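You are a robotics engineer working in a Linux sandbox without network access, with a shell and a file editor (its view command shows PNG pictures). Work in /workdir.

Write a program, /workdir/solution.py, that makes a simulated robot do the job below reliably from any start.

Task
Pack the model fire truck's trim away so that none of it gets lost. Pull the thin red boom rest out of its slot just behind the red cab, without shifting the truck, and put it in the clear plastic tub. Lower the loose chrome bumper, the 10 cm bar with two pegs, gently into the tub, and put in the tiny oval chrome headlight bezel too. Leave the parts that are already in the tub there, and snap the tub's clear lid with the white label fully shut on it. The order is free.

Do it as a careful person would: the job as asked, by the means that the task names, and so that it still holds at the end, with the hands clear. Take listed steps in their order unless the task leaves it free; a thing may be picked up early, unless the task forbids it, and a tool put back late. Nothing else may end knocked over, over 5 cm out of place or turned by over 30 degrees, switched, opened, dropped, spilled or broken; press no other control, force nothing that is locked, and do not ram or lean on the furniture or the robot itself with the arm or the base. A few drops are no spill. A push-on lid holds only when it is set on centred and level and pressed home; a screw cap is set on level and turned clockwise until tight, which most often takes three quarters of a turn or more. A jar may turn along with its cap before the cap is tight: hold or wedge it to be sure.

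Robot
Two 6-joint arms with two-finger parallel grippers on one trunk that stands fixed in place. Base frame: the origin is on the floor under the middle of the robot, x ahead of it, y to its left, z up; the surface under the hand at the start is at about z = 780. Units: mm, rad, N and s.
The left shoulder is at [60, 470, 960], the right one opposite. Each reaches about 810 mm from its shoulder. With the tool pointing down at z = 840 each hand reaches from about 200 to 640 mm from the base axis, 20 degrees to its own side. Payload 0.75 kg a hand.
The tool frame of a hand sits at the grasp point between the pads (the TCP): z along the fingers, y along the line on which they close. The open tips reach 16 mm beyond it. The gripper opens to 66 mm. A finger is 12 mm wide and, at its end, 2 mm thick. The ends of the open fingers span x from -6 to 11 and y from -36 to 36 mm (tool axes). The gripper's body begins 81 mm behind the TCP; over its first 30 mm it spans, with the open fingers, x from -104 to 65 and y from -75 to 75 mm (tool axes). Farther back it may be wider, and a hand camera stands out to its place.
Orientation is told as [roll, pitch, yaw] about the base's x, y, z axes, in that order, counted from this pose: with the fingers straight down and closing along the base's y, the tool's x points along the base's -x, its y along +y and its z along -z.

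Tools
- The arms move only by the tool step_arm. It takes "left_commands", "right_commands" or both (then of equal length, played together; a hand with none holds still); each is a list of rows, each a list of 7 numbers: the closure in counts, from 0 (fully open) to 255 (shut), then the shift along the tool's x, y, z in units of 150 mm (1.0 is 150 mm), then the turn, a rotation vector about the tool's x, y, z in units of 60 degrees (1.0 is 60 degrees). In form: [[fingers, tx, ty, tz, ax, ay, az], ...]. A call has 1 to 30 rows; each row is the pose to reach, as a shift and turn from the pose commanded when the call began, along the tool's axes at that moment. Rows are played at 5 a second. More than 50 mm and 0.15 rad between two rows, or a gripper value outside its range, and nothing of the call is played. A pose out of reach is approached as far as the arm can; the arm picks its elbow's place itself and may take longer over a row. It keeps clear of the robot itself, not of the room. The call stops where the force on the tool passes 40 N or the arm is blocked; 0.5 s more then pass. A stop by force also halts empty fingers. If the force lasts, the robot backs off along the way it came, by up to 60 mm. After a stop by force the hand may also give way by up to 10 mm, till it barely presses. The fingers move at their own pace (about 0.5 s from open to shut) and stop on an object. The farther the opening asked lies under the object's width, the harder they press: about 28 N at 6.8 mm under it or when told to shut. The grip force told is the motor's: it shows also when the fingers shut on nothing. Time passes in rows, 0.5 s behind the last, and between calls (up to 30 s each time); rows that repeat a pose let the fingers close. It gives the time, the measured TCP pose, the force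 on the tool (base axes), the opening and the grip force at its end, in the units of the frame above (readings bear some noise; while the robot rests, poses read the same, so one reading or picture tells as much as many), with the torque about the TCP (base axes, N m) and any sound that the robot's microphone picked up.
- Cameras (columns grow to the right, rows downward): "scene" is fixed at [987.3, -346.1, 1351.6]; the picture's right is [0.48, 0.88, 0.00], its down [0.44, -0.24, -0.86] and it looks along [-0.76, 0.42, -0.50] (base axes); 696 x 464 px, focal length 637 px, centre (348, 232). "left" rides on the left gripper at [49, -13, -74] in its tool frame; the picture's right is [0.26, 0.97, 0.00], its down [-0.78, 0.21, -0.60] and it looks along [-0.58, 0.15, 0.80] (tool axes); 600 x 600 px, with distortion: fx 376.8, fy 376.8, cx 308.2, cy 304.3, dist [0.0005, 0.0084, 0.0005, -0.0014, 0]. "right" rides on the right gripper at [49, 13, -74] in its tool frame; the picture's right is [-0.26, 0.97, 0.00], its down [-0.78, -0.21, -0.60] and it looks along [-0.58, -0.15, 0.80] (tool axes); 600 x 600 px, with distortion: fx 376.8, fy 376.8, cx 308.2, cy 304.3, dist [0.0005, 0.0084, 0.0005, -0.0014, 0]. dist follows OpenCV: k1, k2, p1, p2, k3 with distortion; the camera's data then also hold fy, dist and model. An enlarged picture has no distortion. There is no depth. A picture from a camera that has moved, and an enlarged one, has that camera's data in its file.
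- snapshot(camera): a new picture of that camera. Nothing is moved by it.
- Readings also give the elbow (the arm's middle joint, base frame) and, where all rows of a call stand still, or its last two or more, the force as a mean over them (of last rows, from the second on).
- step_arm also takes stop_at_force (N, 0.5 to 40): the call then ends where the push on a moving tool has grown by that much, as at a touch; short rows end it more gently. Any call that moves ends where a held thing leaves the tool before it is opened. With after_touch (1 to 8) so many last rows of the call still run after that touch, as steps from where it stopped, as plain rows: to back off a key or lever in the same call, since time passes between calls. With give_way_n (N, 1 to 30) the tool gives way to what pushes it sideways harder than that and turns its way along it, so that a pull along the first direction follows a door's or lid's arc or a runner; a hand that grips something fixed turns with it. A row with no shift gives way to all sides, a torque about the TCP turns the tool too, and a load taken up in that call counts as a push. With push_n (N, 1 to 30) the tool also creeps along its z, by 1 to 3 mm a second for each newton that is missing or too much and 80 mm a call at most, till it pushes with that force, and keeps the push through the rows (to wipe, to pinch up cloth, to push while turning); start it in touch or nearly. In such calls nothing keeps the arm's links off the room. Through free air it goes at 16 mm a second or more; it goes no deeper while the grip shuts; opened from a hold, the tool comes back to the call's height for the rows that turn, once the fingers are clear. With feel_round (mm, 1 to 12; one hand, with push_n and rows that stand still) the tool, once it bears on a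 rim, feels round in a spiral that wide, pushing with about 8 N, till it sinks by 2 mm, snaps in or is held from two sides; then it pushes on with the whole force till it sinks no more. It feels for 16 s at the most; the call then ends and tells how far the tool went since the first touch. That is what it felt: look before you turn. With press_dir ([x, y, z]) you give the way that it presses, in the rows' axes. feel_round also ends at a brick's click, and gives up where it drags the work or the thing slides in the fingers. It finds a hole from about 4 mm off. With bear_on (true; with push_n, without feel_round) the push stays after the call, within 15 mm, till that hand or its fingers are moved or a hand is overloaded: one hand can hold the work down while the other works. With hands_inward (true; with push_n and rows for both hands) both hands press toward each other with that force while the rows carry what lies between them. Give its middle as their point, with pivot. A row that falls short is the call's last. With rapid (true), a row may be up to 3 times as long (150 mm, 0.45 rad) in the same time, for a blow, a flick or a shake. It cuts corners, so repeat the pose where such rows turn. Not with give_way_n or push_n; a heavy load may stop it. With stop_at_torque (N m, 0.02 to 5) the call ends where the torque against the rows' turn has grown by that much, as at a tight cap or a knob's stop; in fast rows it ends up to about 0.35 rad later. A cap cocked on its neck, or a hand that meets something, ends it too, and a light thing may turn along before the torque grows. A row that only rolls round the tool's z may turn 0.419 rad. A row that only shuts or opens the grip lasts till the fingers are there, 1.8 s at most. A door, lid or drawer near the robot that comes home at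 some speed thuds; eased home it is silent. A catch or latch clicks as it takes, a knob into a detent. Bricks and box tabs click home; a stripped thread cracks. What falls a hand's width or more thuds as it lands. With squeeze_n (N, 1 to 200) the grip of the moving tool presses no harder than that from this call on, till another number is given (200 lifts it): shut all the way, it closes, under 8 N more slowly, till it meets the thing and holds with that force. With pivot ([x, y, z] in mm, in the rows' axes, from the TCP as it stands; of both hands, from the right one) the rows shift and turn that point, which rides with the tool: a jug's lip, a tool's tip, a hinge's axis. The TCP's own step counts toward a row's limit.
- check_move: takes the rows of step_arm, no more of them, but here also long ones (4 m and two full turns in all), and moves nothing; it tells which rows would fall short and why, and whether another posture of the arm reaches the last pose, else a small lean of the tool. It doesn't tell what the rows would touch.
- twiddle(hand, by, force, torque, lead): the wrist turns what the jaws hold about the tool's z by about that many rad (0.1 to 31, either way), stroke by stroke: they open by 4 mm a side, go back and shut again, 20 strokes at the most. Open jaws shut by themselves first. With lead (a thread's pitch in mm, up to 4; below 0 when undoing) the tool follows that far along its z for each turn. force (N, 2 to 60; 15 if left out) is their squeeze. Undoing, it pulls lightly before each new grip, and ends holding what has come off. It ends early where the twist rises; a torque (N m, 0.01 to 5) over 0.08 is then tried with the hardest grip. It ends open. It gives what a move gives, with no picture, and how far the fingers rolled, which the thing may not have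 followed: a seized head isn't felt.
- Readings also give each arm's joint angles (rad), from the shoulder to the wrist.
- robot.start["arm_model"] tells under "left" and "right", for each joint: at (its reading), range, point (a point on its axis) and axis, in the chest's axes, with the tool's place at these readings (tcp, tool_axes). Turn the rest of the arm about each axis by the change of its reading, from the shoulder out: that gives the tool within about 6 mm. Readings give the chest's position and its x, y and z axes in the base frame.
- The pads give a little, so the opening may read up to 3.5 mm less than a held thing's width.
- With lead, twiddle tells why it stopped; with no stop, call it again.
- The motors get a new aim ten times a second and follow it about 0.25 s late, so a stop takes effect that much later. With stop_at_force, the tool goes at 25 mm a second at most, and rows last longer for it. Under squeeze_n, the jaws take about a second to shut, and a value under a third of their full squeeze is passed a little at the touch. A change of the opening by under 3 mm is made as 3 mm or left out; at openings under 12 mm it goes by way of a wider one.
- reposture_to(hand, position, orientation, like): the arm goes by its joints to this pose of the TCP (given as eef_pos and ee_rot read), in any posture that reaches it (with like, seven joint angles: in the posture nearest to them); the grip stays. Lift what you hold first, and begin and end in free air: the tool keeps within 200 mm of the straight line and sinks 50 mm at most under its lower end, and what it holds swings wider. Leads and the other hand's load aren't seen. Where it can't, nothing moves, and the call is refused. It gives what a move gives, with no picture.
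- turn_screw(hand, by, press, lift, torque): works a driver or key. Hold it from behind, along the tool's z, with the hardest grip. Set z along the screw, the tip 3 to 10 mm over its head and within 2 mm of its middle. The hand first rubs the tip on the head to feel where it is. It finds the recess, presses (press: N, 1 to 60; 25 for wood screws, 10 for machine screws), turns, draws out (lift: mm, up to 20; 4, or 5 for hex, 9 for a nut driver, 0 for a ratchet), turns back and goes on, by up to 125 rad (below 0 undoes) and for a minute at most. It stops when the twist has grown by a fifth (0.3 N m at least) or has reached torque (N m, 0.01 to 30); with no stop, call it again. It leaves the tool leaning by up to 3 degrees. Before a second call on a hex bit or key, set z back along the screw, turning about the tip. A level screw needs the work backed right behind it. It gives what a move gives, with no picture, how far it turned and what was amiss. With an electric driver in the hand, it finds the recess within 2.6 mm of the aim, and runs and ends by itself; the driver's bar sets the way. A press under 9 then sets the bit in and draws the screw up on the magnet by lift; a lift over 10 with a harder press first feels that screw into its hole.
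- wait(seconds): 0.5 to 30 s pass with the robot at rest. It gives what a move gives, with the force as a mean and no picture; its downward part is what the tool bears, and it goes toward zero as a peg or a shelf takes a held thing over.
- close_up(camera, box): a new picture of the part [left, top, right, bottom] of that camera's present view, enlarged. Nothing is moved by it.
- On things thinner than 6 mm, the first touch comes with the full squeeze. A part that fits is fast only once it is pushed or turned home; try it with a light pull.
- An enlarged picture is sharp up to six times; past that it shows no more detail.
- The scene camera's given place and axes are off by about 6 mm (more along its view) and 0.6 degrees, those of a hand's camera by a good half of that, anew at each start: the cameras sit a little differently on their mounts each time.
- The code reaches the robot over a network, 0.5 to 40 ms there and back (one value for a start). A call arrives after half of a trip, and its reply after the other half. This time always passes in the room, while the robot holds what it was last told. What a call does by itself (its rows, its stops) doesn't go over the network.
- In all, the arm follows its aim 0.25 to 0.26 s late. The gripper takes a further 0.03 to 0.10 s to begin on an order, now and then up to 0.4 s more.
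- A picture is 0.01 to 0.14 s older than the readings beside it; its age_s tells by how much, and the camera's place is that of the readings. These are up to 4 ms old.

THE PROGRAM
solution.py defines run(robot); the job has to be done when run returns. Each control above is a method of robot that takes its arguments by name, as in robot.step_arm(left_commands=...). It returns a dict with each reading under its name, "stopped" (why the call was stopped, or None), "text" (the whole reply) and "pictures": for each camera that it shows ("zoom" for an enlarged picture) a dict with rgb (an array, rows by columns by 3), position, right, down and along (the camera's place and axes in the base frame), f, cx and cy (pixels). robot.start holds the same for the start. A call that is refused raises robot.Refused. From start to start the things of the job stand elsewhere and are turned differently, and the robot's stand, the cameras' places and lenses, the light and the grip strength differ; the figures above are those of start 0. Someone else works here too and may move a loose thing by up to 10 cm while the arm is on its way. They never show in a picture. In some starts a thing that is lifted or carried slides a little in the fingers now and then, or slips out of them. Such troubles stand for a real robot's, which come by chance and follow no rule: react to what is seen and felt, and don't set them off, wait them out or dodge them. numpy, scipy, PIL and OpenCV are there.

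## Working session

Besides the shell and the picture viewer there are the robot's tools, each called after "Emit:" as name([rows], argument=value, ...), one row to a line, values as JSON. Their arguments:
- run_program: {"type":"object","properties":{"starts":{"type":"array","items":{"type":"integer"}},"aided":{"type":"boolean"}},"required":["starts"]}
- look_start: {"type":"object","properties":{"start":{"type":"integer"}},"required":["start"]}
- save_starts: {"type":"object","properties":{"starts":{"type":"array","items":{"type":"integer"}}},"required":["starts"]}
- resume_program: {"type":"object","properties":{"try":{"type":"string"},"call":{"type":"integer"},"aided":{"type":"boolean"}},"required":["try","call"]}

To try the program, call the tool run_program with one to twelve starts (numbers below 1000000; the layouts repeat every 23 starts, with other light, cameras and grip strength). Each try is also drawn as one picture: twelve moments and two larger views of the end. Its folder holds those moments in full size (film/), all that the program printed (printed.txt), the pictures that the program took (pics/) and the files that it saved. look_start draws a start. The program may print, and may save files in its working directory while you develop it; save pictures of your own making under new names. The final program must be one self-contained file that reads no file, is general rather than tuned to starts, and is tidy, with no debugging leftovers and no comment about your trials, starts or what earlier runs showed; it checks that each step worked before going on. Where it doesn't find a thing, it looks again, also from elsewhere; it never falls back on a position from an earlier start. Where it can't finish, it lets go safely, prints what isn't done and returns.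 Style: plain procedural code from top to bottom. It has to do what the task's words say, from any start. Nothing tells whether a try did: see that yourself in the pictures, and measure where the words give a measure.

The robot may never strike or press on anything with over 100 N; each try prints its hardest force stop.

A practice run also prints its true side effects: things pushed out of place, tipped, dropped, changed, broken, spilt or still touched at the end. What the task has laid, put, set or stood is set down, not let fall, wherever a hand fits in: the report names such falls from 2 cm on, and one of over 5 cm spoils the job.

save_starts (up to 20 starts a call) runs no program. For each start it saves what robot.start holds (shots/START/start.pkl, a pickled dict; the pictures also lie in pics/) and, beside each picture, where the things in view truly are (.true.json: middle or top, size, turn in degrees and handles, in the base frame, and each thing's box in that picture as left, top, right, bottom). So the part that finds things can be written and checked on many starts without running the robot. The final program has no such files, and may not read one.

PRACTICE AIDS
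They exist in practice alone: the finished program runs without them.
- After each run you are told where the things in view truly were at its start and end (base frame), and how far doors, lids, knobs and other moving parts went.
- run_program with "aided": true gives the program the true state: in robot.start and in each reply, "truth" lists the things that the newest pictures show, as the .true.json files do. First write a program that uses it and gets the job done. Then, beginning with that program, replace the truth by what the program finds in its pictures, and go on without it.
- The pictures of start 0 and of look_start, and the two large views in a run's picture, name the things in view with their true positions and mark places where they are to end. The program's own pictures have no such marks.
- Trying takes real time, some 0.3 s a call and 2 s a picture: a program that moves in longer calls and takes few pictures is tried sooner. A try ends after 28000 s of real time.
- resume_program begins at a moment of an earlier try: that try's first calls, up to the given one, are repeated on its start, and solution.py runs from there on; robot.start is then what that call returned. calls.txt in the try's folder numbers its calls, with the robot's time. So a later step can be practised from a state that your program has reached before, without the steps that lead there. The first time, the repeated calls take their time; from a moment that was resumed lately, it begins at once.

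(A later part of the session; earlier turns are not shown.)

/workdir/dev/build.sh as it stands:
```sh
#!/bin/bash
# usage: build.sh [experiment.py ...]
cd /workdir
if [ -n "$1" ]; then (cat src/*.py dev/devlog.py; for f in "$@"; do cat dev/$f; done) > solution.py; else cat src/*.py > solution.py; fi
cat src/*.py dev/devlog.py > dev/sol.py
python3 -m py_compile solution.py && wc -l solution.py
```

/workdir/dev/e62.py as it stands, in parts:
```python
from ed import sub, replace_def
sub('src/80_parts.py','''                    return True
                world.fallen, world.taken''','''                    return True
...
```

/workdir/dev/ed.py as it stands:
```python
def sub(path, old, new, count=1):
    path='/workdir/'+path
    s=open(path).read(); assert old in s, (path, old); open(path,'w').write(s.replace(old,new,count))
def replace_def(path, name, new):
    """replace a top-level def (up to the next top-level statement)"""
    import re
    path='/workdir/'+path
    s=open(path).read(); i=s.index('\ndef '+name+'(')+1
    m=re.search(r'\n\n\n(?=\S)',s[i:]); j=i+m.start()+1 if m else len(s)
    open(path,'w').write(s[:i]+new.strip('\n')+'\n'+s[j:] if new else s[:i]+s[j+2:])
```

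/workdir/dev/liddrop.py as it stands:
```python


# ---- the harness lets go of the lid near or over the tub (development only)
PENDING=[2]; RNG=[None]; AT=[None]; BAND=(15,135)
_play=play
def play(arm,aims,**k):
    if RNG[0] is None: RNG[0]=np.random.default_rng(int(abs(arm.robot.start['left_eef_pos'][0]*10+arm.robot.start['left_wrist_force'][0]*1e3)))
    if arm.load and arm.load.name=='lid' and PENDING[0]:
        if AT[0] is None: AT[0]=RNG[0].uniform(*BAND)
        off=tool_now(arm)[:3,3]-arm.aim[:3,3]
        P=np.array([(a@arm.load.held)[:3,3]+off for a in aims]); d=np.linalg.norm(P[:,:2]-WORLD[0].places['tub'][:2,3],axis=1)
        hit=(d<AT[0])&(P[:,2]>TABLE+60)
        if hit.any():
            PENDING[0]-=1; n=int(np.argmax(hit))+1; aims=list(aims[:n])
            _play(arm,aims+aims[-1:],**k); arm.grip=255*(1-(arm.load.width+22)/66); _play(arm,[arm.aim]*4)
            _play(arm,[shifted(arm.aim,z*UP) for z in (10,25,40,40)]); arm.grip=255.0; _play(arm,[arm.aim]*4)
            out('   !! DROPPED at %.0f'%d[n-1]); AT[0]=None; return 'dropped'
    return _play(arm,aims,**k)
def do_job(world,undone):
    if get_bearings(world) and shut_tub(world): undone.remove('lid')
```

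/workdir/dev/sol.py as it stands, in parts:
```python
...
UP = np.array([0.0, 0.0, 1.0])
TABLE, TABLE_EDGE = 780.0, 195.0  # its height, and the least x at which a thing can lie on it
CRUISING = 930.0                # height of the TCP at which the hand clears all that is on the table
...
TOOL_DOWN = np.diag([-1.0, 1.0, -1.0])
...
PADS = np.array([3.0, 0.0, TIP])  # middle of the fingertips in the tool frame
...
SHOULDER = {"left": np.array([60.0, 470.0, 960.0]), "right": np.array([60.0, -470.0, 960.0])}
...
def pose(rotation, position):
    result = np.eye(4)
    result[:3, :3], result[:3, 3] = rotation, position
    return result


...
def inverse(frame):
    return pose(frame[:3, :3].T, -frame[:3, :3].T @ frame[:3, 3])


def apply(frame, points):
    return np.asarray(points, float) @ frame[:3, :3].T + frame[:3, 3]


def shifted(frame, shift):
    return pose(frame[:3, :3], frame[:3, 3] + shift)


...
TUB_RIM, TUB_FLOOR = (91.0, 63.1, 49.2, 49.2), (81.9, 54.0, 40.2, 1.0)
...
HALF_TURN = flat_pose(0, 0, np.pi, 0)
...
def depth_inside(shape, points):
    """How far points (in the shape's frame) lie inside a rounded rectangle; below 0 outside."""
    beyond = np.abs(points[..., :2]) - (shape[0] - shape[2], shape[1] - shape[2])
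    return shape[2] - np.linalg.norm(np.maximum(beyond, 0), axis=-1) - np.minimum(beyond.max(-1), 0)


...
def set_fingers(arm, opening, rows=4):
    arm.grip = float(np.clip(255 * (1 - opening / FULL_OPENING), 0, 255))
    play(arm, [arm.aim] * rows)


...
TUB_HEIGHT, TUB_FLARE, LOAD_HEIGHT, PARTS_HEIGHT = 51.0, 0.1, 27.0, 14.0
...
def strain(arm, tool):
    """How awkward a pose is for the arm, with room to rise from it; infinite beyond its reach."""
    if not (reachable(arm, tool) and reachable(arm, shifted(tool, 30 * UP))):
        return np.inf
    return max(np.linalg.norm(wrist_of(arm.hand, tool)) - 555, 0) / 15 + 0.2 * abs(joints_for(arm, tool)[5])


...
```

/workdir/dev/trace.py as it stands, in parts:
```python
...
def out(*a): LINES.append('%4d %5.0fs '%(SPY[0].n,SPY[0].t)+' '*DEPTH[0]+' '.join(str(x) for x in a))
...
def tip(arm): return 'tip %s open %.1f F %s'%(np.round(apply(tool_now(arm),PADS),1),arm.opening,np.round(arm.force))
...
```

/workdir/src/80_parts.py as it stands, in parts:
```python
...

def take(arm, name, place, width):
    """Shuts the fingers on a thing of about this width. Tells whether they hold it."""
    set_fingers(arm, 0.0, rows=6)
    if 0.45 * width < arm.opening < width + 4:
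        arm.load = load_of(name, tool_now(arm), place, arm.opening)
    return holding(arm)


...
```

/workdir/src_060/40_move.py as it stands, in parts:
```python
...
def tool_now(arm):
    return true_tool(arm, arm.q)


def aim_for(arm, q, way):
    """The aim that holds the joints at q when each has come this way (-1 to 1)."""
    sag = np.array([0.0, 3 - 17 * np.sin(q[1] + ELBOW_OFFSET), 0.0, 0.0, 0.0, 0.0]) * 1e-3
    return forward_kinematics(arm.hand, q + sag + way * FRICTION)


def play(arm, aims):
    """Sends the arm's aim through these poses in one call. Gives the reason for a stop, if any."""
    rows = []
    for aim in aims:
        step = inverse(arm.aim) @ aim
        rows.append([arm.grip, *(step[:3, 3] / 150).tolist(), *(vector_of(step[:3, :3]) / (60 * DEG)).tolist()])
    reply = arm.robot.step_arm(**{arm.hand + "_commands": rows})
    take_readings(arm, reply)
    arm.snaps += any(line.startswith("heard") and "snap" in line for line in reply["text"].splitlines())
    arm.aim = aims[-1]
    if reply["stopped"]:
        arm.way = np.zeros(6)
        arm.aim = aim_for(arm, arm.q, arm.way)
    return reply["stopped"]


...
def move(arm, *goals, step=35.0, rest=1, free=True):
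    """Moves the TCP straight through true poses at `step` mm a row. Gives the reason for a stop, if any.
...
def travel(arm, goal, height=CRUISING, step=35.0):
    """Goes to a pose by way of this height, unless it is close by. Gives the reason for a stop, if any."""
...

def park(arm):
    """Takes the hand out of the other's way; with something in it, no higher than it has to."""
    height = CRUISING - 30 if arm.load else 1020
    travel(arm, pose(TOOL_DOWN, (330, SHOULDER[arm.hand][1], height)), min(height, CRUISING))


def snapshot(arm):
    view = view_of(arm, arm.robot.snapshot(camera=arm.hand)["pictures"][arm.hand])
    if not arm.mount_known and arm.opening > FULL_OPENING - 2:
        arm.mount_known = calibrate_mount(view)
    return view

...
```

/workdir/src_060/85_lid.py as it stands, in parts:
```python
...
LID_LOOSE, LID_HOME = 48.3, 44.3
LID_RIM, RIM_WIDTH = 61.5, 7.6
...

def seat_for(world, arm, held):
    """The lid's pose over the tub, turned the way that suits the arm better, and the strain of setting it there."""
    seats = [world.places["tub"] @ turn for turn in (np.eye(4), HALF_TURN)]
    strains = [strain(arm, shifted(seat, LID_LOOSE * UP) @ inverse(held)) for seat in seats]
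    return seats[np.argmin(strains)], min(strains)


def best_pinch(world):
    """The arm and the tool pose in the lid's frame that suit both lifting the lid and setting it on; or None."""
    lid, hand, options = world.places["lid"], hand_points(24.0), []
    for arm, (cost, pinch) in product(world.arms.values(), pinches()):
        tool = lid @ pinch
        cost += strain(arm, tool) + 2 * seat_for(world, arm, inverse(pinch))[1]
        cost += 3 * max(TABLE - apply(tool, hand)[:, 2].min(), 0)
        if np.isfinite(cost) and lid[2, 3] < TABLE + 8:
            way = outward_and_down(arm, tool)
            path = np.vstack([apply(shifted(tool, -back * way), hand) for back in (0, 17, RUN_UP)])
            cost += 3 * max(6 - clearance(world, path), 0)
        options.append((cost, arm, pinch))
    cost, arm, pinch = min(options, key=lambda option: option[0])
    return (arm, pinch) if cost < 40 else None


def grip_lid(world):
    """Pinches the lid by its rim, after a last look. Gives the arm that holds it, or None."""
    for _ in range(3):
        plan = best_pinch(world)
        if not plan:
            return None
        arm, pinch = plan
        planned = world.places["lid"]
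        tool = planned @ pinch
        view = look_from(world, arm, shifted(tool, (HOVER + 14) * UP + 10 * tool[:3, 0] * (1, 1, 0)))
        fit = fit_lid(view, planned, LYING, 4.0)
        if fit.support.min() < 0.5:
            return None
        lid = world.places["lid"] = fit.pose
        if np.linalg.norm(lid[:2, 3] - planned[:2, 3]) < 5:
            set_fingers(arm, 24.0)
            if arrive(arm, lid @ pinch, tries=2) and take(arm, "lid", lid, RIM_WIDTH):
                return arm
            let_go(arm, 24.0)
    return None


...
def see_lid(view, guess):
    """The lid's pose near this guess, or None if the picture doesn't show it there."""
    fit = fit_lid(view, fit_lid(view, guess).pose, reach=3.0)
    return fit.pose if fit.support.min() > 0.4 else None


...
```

View /workdir/dev/m1.png

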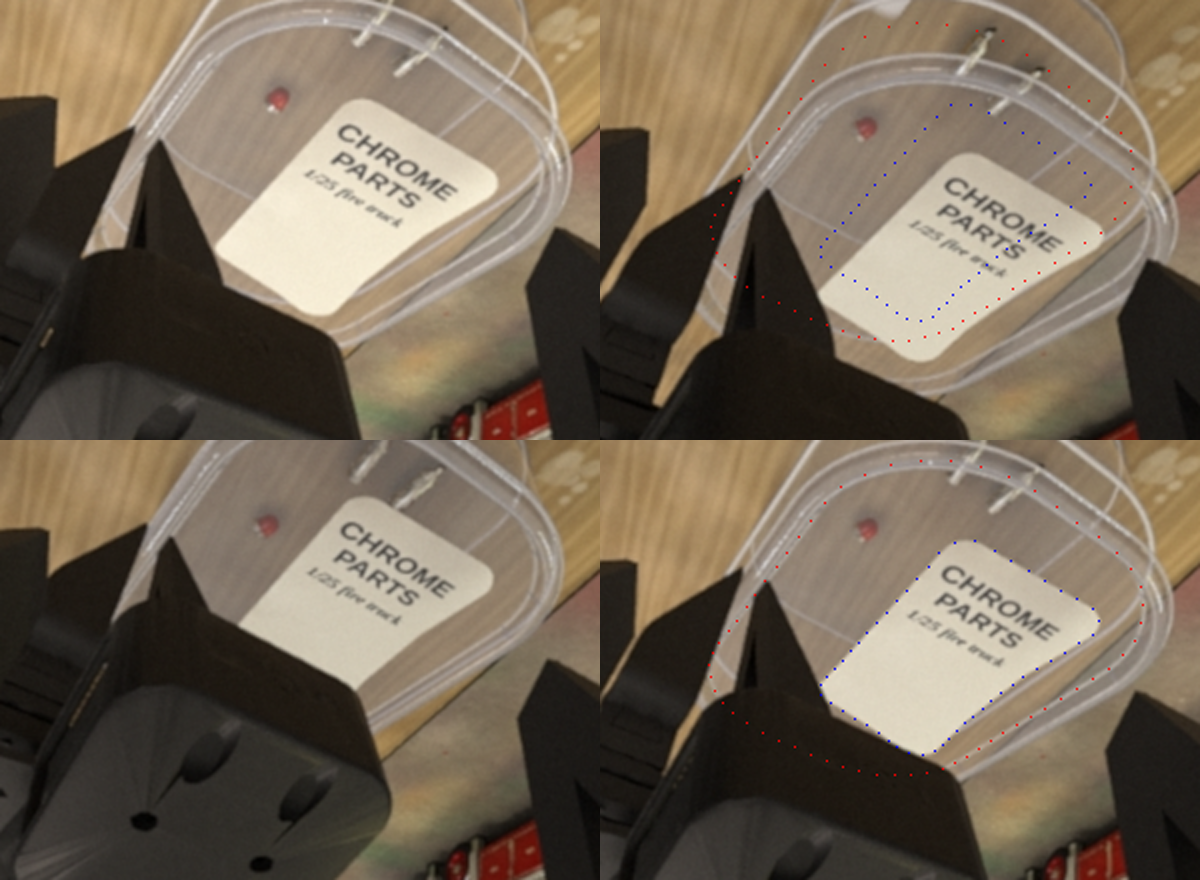

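```bash
cd /workdir/dev; cat > e63.py <<'EOF'
from ed import sub, replace_def
sub('src/80_parts.py','''def take(arm, name, place, width):
    """Shuts the fingers on a thing of about this width. Tells whether they hold it."""
    set_fingers(arm, 0.0, rows=6)
    if 0.45 * width < arm.opening < width + 4:''','''def take(arm, name, place, width, spare=4.0):
    """Shuts the fingers on a thing of about this width. Tells whether they hold it, and nothing wider."""
    set_fingers(arm, 0.0, rows=6)
    if 0.45 * width < arm.opening < width + spare:''')
sub('src/85_lid.py','take(arm, "lid", lid, RIM_WIDTH)','take(arm, "lid", lid, RIM_WIDTH, spare=1.5)')
sub('src/85_lid.py','''    """The arm and the tool pose in the lid's frame that suit both lifting the lid and setting it on; or None."""
''','''    """The arm and the tool pose in the lid's frame that suit both lifting the lid and setting it on; or None.

    Where a lid has sunk inside the tub's rim, a pinch would take the tub along."""
''')
sub('src/85_lid.py','''        if np.isfinite(cost) and lid[2, 3] < TABLE + 8:''','''        tip = apply(inverse(world.places["tub"]) @ tool, PADS)
        if depth_inside(TUB_RIM, tip) > 2.5:
            cost += 5 * max(TUB_HEIGHT + 2 - tip[2], 0)
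        if np.isfinite(cost) and lid[2, 3] < TABLE + 8:''')
sub('src/85_lid.py','return fit.pose if fit.support.min() > 0.4 else None','return fit.pose if fit.support.prod() > 0.18 else None')
EOF
python3 e63.py; cd ..; awk 'length>120' src/*.py; sed -n '/^def make_way/,/^def survey/p' src/50_calib.py; grep -A12 "grip_lid -> " runs/063_start13/trace.txt | head -8 | cut -c1-150
```

```text
def make_way(world, arm):
    other = world.arms[OTHER[arm.hand]]
    if abs(tool_now(other)[1, 3] - SHOULDER[other.hand][1]) > 60:
        park(other)


def look_from(world, arm, tool):
    """Clears the other hand away, goes to this pose and takes a picture past the open fingers."""
    make_way(world, arm)
    travel(arm, tool)
    if arm.opening < FULL_OPENING - 2:
        set_fingers(arm, FULL_OPENING)
    return snapshot(arm)


def survey(world, yaw=0.0, x=370.0):
```

```bash
cd /workdir; grep -B12 -m1 "DROPPED" runs/063_start13/trace.txt | sed -E 's/ +/ /g' | cut -c1-170; grep -n "BAND\|^AT\b" solution.py | head
```

```text
 43 90s confirm view boom rest in its slot [642. 57.2 780. ] (90 130) arr -> <642.2 50.9 780.0 y0.0 t0.0> 
 43 90s find_truck -> True 
 46 98s refit_ring view tub -> True <368.3 26.5 780.1 y87.7 t0.0>
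 46 98s find_ring left tub -> view 
 52 107s tub_off_from_afar -> [ 1.8 8.4 -0.1] 
 52 107s inspect_tub -> True ('[ 1.8 8.4 -0.1]', 952, None)
 55 114s refit_ring view lid -> True <383.4 -152.2 780.2 y-0.3 t0.1>
 55 114s find_ring right lid -> view 
 55 114s best_pinch -> (right <15.0 -61.5 18.0 y-0.0 t0.0>) 
 64 128s arrive right <398.3 -214.3 797.9 y-0.4 t0.1> -> True off [-0.5 -0.1 -0. ] F [-9. -7. 5.]
 65 130s take right lid <383.8 -152.7 779.9 y-0.4 t0.1> 7.60 -> True tip [ 402.4 -214.1 782.1] open 7.8 F [-7. -7. 5.]
 65 130s grip_lid -> right 
 72 144s !! DROPPED at 16
1946:PENDING=[2]; RNG=[None]; AT=[None]; BAND=(15,135)
1951:        if AT[0] is None: AT[0]=RNG[0].uniform(*BAND)
```

```bash
cd /workdir; python3 - <<'EOF'
s=open('dev/liddrop.py').read()
s=s.replace("        if hit.any():\n","        out('   harness',round(AT[0]),np.round(d[::4]),np.round(P[::4,2]))\n        if hit.any():\n")
open('dev/liddrop.py','w').write(s)
EOF
dev/build.sh trace.py liddrop.py
```

```text
1968 solution.py
```

Emit:
run_program(starts=[7,14], aided=true)

```text
start 7: the program ran to its end; ended at 319 s after 166 calls; force stops 0; side effects: none; picture: runs/064_start7/film.png
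truly, at the start (base frame, mm): boom rest middle [638.0, 53.0, 854.0], turned -89.0 degrees; parts tub middle [408.0, 41.0, 805.0], turned 110.0 degrees; chrome bumper middle [348.0, 275.0, 792.0], turned 161.0 degrees; headlight bezel middle [422.0, 259.0, 782.0], turned -19.0 degrees; tub lid middle [380.0, -150.0, 783.0], turned -90.0 degrees; roof beacon middle [399.0, 16.0, 786.0], turned 106.0 degrees; roof beacon middle [390.0, 47.0, 786.0], turned 106.0 degrees; model extinguisher middle [453.0, 39.0, 785.0], turned 106.0 degrees; model extinguisher middle [446.0, 60.0, 785.0], turned 116.0 degrees; rear left wheel middle [608.0, -175.0, 804.0], turned to -0.0 degrees (shut 0.0, open 360.0); model fire truck middle [640.0, -49.0, 824.0], turned -89.0 degrees; magnifier head middle [652.0, 268.0, 1254.0], turned to -0.0 degrees (shut -15.0, open 60.0); front left wheel middle [595.0, 104.0, 804.0], turned to -0.0 degrees (shut 0.0, open 360.0); truck cab middle [637.0, 128.0, 841.0], turned -89.0 degrees; front right wheel middle [679.0, 106.0, 804.0], turned to -0.0 degrees (shut 0.0, open 360.0)
truly, at the end (base frame, mm): boom rest middle [638.0, 53.0, 854.0], turned -89.0 degrees; parts tub middle [414.0, 48.0, 805.0], turned 110.0 degrees; chrome bumper middle [348.0, 275.0, 792.0], turned 161.0 degrees; headlight bezel middle [422.0, 259.0, 782.0], turned -19.0 degrees; wax tin middle [555.0, -480.0, 787.0], turned -90.0 degrees; cement brush middle [545.0, -661.0, 783.0], turned -92.0 degrees; dusting brush middle [507.0, -684.0, 785.0], turned -89.0 degrees; wide paint brush middle [580.0, -662.0, 784.0], turned -86.0 degrees; fine paint brush middle [612.0, -661.0, 783.0], turned -89.0 degrees; mixing cup middle [670.0, -570.0, 801.0], turned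 -90.0 degrees; magnifier head middle [652.0, 268.0, 1254.0], turned to -0.0 degrees (shut -15.0, open 60.0)
truly, parts that move: rear left wheel turns from 0 (shut) to 360 (open) degrees: -0 at the start, -0 to -0 on the way, -0 at the end; magnifier head turns from -15 (shut) to 60 (open) degrees: -0 at the start, -0 to -0 on the way, -0 at the end; front left wheel turns from 0 (shut) to 360 (open) degrees: -0 at the start, -0 to -0 on the way, -0 at the end; front right wheel turns from 0 (shut) to 360 (open) degrees: -0 at the start, -0 to -0 on the way, -0 at the end; clothes peg leg turns from 0 (shut) to 14 (open) degrees: -0 at the start, -0 to -0 on the way, -0 at the end; clothes peg leg turns from 0 (shut) to 14 (open) degrees: -0 at the start, -0 to -0 on the way, -0 at the end; clothes peg leg turns from 0 (shut) to 14 (open) degrees: -0 at the start, -0 to -0 on the way, -0 at the end; clothes peg leg turns from 0 (shut) to 14 (open) degrees: -0 at the start, -0 to -0 on the way, -0 at the end
The lid slipped out of the fingers.
The lid slipped out of the fingers.
Not done: bumper, boom rest, bezel
  72   142s       !! DROPPED at 10
  96   182s       !! DROPPED at 11
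 159   302s        !! stopped None ['heard: snap']

start 14: the program ran to its end; ended at 242 s after 147 calls; force stops 0; side effects: none; picture: runs/064_start14/film.png
truly, at the start (base frame, mm): boom rest middle [638.0, 53.0, 854.0], turned -89.0 degrees; parts tub middle [372.0, 47.0, 805.0], turned -140.0 degrees; chrome bumper middle [450.0, 289.0, 792.0], turned -30.0 degrees; headlight bezel middle [300.0, 299.0, 782.0], turned 7.0 degrees; tub lid middle [380.0, -150.0, 783.0], turned -90.0 degrees; roof beacon middle [372.0, 28.0, 786.0], turned -144.0 degrees; roof beacon middle [398.0, 47.0, 786.0], turned -144.0 degrees; model extinguisher middle [340.0, 76.0, 785.0], turned -134.0 degrees; model extinguisher middle [358.0, 89.0, 785.0], turned -144.0 degrees; magnifier head middle [652.0, 268.0, 1254.0], turned to -0.0 degrees (shut -15.0, open 60.0); rear left wheel middle [608.0, -175.0, 804.0], turned to -0.0 degrees (shut 0.0, open 360.0); model fire truck middle [640.0, -49.0, 824.0], turned -89.0 degrees; front left wheel middle [595.0, 104.0, 804.0], turned to -0.0 degrees (shut 0.0, open 360.0); truck cab middle [637.0, 128.0, 841.0], turned -89.0 degrees
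truly, at the end (base frame, mm): boom rest middle [638.0, 53.0, 854.0], turned -89.0 degrees; parts tub middle [372.0, 47.0, 805.0], turned -140.0 degrees; chrome bumper middle [450.0, 289.0, 792.0], turned -30.0 degrees; headlight bezel middle [300.0, 299.0, 782.0], turned 7.0 degrees; tub lid middle [371.0, 42.0, 833.0], turned -139.0 degrees; roof beacon middle [371.0, 28.0, 786.0], turned -142.0 degrees; model extinguisher middle [341.0, 76.0, 785.0], turned -134.0 degrees; roof beacon middle [398.0, 47.0, 786.0], turned -145.0 degrees; model extinguisher middle [358.0, 90.0, 785.0], turned -144.0 degrees; front left wheel middle [595.0, 104.0, 804.0], turned to -0.0 degrees (shut 0.0, open 360.0); model fire truck middle [640.0, -49.0, 824.0], turned -89.0 degrees; truck cab middle [637.0, 128.0, 841.0], turned -89.0 degrees; rear left wheel middle [608.0, -175.0, 804.0], turned to -0.0 degrees (shut 0.0, open 360.0); dusting brush middle [507.0, -684.0, 785.0], turned -89.0 degrees; wax tin middle [555.0, -480.0, 787.0], turned -90.0 degrees; cement brush middle [545.0, -661.0, 783.0], turned -92.0 degrees
truly, parts that move: magnifier head turns from -15 (shut) to 60 (open) degrees: -0 at the start, -0 to -0 on the way, -0 at the end; rear left wheel turns from 0 (shut) to 360 (open) degrees: -0 at the start, -0 to -0 on the way, -0 at the end; front left wheel turns from 0 (shut) to 360 (open) degrees: -0 at the start, -0 to -0 on the way, -0 at the end; clothes peg leg turns from 0 (shut) to 14 (open) degrees: -0 at the start, -0 to -0 on the way, -0 at the end; clothes peg leg turns from 0 (shut) to 14 (open) degrees: -0 at the start, -0 to -0 on the way, -0 at the end; clothes peg leg turns from 0 (shut) to 14 (open) degrees: -0 at the start, -0 to -0 on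 the way, -0 at the end; clothes peg leg turns from 0 (shut) to 14 (open) degrees: -0 at the start, -0 to -0 on the way, -0 at the end
The lid slipped out of the fingers.
The lid slipped out of the fingers.
Stopped: the rows must be a list of 1 to 30 entries
Not done: bumper, boom rest, bezel, lid
1   235s        !! stopped None ['right hand out of reach, approached as far as the arm can: row 1 (row 1: the arm would meet the other arm; short 
 142   236s        !! stopped None ['right hand out of reach, approached as far as the arm can: row 1 (row 1: the arm would meet the other arm; short 
 143   236s        !! stopped None ['right hand out of reach, approached as far as the arm can: row 1 (row 1: the arm would meet the other arm; short 
 144   237s    !! stopped None ['left hand out of reach, approached as far as the arm can: row 1 (row 1: the arm would meet the other arm; short by 21
```

```bash
cd /workdir; grep harness runs/064_start14/trace.txt | head -4 | sed -E 's/ +/ /g' | cut -c1-170; f() { awk -v k=$2 '/DROPPED/{n++} n==k' runs/064_start$1/trace.txt | grep -v -e survey -e harness -e tub_off -e "find_ring" -e "TRUTH [mbhc]" | sed -E 's/ +/ /g; s/ 780.0//g; s/ t0.0//g; s/ F \[.*//; s/out of reach, approached as far as the arm can//; s/stopped None//' | cut -c1-150 | head -$3; }; f 14 2 50
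```

```text
 64 126s harness 30 [199. 196.] [783. 803.]
 65 128s harness 30 [198. 200.] [805. 849.]
 66 129s harness 30 [185. 131. 80. 32. 6.] [830. 831. 833. 835. 837.]
 69 138s harness 30 [8.] [871.]
 95 175s !! DROPPED at 12
 95 175s carry_lid left -> False 
 95 175s set_lid_on left -> False 
 98 179s TRUTH tub lid [372.0, 38.0, 833.0] -140.0 4
 98 179s refit_ring view lid -> True <377.8 41.6 830.1 y-50.1 t3.8>
 98 179s best_pinch -> (left <3.0 -61.5 18.0 y180.0>) 
 111 197s arrive left <333.4 -0.2 851.8 y129.9 t3.7> -> True off [-0.1 0.8 0.7]
 112 198s take left lid <378.2 40.4 830.3 y-50.1 t3.7> 7.60 -> True tip [333. -0.8 835. ] open 7.6
 112 198s grip_lid -> left 
 115 205s carry_lid left -> True 
 118 211s TRUTH tub lid [372.0, 46.0, 858.0] -139.0 1
 118 211s see_lid view <377.4 48.9 855.0 y-49.7 t0.5> -> None 
 118 211s refit_ring view tub -> True <376.9 50.4 780.1 y130.0>
 120 213s carry_lid left -> True 
 122 214s TRUTH tub lid [371.0, 48.0, 855.0] -139.0 2
 122 214s see_lid view <377.0 49.5 852.2 y-50.0 t0.1> -> <379.2 55.1 845.7 y-50.3 t2.7> <2.1 -4.8 65.6 y179.7 t2.7>
 122 214s refit_ring view tub -> True <376.8 50.3 y130.0>
 127 222s arrive left <332.3 1.8 856.6 y130.8 t3.0> -> True off [-0.3 -0.2 0.1]
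 128 222s TRUTH tub lid [370.0, 43.0, 839.0] -139.0 2
 128 222s see_lid view <377.0 50.5 829.4 y-50.1 t0.3> -> <377.1 49.6 830.7 y-50.1 t0.8> <-0.8 0.2 50.8 y179.9 t0.8>
 128 222s tub there? fit[0.7 0.6] 0.96
 132 227s let_go left 14.60 -> None tip [331.6 2. 865.1] open 14.6
 132 227s set_lid_on left -> True 
 133 228s !!  ['left hand : row 1 (row 1: the arm would meet the other arm; short by 12.0 mm and 0.0 rad)']
 135 229s TRUTH tub lid [371.0, 42.0, 833.0] -139.0 2
 135 229s see_lid view <377.1 49.6 830.7 y-50.1 t0.8> -> <375.4 45.0 829.1 y-49.4 t1.7> <-3.2 4.4 49.1 y-179.3 t1.7>
 135 229s lid_on_tub -> [5.4 2.6 7. 4.2] 
 136 230s !!  ['left hand : row 2 (row 2: the arm would meet the other arm; short by 21.0 mm and 0.0 rad)']
 137 231s !!  ['right hand : row 1 (row 1: the arm would meet the other arm; short by 19.0 mm and 0.105 rad)']
 139 233s !!  ['right hand : row 1 (row 1: the arm would meet the other arm; short by 16.0 mm and 0.07 rad)']
 140 234s !!  ['right hand : row 1 (row 1: the arm would meet the other arm; short by 4.0 mm and 0.017 rad)']
 141 235s !!  ['right hand : row 1 (row 1: the arm would meet the other arm; short by 4.0 mm and 0.017 rad)']
 142 236s !!  ['right hand : row 1 (row 1: the arm would meet the other arm; short by 5.0 mm and 0.0 rad)']
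 143 236s !!  ['right hand : row 1 (row 1: the arm would meet the other arm; short by 5.0 mm and 0.0 rad)']
 144 237s !!  ['left hand : row 1 (row 1: the arm would meet the other arm; short by 21.0 mm and 0.017 rad)']
```

View /workdir/runs/064_start14/film.png

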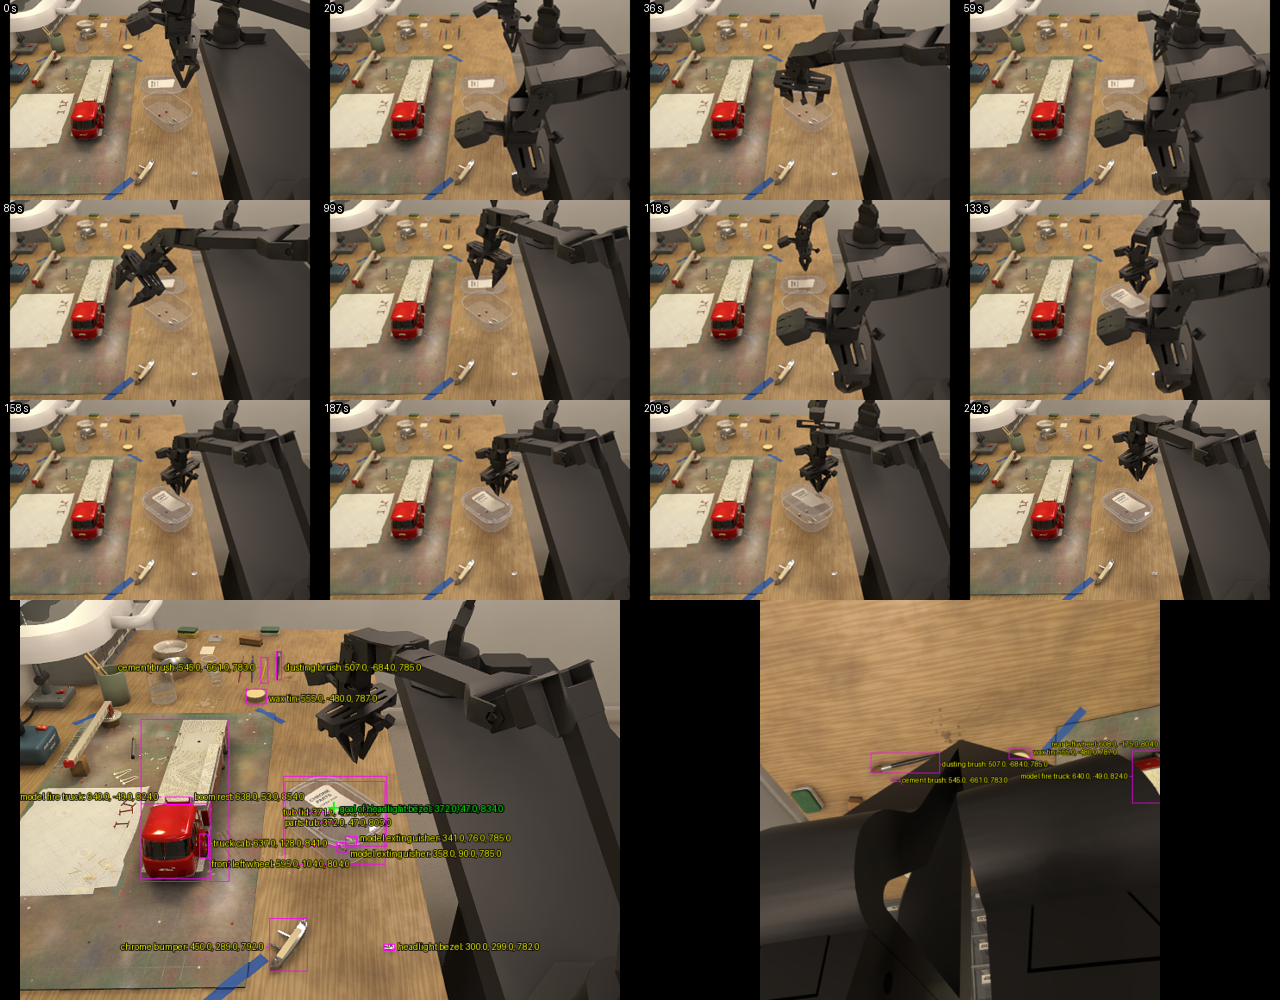

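```bash
cd /workdir; grep -c "out of reach" runs/0[3-6]*/trace.txt | grep -v ":0" | sed 's#runs/##; s#/trace.txt##' | tr '\n' ' '; echo; grep -h "out of reach" runs/0[3-6][0-3,5-9]*/trace.txt | sed -E 's/ +/ /g' | cut -c1-260 | head -5; sed -n '/^def survey/,/^def calibrate/p' src/50_calib.py
```

```text
030_start15:8 031_start19:2 064_start14:9 
 258 458s !! stopped None ['right hand out of reach, approached as far as the arm can: row 14 (row 14: the arm would meet the other arm; short by 10.0 mm and 0.035 rad)']
 260 459s !! stopped None ['left hand out of reach, approached as far as the arm can: row 1 (row 1: the arm would meet the other arm; short by 18.0 mm and 0.0 rad)']
 263 463s !! stopped None ['right hand out of reach, approached as far as the arm can: row 1 (row 1: the arm would meet the other arm; short by 23.0 mm and 0.052 rad)']
 265 464s !! stopped None ['left hand out of reach, approached as far as the arm can: row 1 (row 1: the arm would meet the other arm; short by 33.0 mm and 0.035 rad)']
 308 546s !! stopped None ['right hand out of reach, approached as far as the arm can: row 14 (row 14: the arm would meet the other arm; short by 19.0 mm and 0.052 rad)']
def survey(world, yaw=0.0, x=370.0):
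    """Pictures of the whole table top in front of the robot."""
    views = []
    for hand, side in (("left", 1), ("right", -1)):
        for y in (360, 200, 40):
            target = np.array([x, side * y, TABLE])
            tool = viewpoint(world.arms[hand], target, 340, yaw, 10 * DEG)
            if tool is not None and not world.arms[hand].load:
                views.append(look_from(world, world.arms[hand], tool))
                note_rings(world, views[-1], target, (190, 260))
    world.views = views


def calibrate(world):
```

```bash
cd /workdir; python3 - <<'EOF'
import glob,re,collections
out=[]
for f in sorted(glob.glob('runs/0[3-6]*/trace.txt')):
    L=open(f).read().split('\n'); tub=None; first=True; picks=0
    for i,l in enumerate(L):
        m=re.search(r'refit_ring  view tub -> True <([\d.-]+) ([\d.-]+)',l)
        if m: tub=float(m.group(1)),float(m.group(2))
        if re.search(r' take \w+ lid .*-> True',l): picks+=1
        m=re.search(r'arrive (\w+) <([\d.-]+) ([\d.-]+) ([\d.-]+) y([\d.-]+) t([\d.]+)> ->',l)
        if m and 'refit_ring  view tub' in L[i-1] and 840<float(m.group(4))<860:
            s=1 if m.group(1)=='left' else -1
            out.append((round(-s*(float(m.group(3))-tub[1])),picks,f[5:-10],'out of reach' in ''.join(L[i-12:i+14])))
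for p in (1,2): print(p,sorted(collections.Counter((o[0]//10*10) for o in out if min(o[1],2)==p).items()))
print([o for o in out if o[0]>15])
EOF
```

```text
1 [(-70, 23), (-60, 8), (-50, 1), (-40, 1), (-20, 5), (10, 7)]
2 [(-70, 13), (-60, 5), (-40, 2), (-20, 3), (0, 1), (10, 5), (40, 1)]
[(17, 1, '032_start47', False), (16, 1, '046_start3014', False), (48, 3, '064_start14', True)]
```

```bash
cd /workdir/dev; cat > e64.py <<'EOF'
from ed import sub, replace_def
sub('src/40_move.py','''    arm.snaps += any(line.startswith("heard") and "snap" in line for line in reply["text"].splitlines())
    arm.aim = aims[-1]
    if reply["stopped"]:
        arm.way = np.zeros(6)
        arm.aim = aim_for(arm, arm.q, arm.way)
    return reply["stopped"]
''','''    lines = reply["text"].splitlines()
    arm.snaps += any(line.startswith("heard") and "snap" in line for line in lines)
    stopped = reply["stopped"] or next((line for line in lines if "out of reach" in line), None)
    arm.aim = aims[-1]
    if stopped:
        arm.way = np.zeros(6)
        arm.aim = aim_for(arm, arm.q, arm.way)
    return stopped
''')
replace_def('src/40_move.py','park','''
def park(arm):
    """Takes the hand out of the other's way; with something in it, no higher than it has to."""
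    height, side = CRUISING - 30 if arm.load else 1020, SHOULDER[arm.hand][1]
    for _ in range(3):
        stopped = travel(arm, pose(TOOL_DOWN, (330, side, height)), min(height, CRUISING))
        if not stopped or "force" in stopped:
            return
        if "other arm" in stopped:
            move(arm, shifted(tool_now(arm), (0, 60 * np.sign(side), 0)))
''')
replace_def('src/85_lid.py','seat_for','''
def seat_for(world, arm, held):
    """The lid's pose over the tub, turned the way that suits the arm better, and the strain of setting it there.

    A hand that reaches across the tub gets in the way of the other, which watches."""
    options = []
    for seat in (world.places["tub"], world.places["tub"] @ HALF_TURN):
        tool = shifted(seat, LID_LOOSE * UP) @ inverse(held)
        across = (seat[1, 3] - apply(tool, (0, 0, -80))[1]) * np.sign(SHOULDER[arm.hand][1])
        options.append((seat, strain(arm, tool) + max(across - 25, 0) / 5))
    return min(options, key=lambda option: option[1])
''')
EOF
python3 e64.py; cd ..; awk 'length>120' src/*.py; sed -i "/out('   harness'/d; s/P\[:,2\]>TABLE+60/P[:,2]>TABLE+40)\&(abs(P[-1,2]-P[0,2])<25/; s/BAND=(15,135)/BAND=(5,130)/" dev/liddrop.py; grep -n "hit=" dev/liddrop.py; dev/build.sh trace.py liddrop.py
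```

```text
12:        hit=(d<AT[0])&(P[:,2]>TABLE+40)&(abs(P[-1,2]-P[0,2])<25)
1979 solution.py
```

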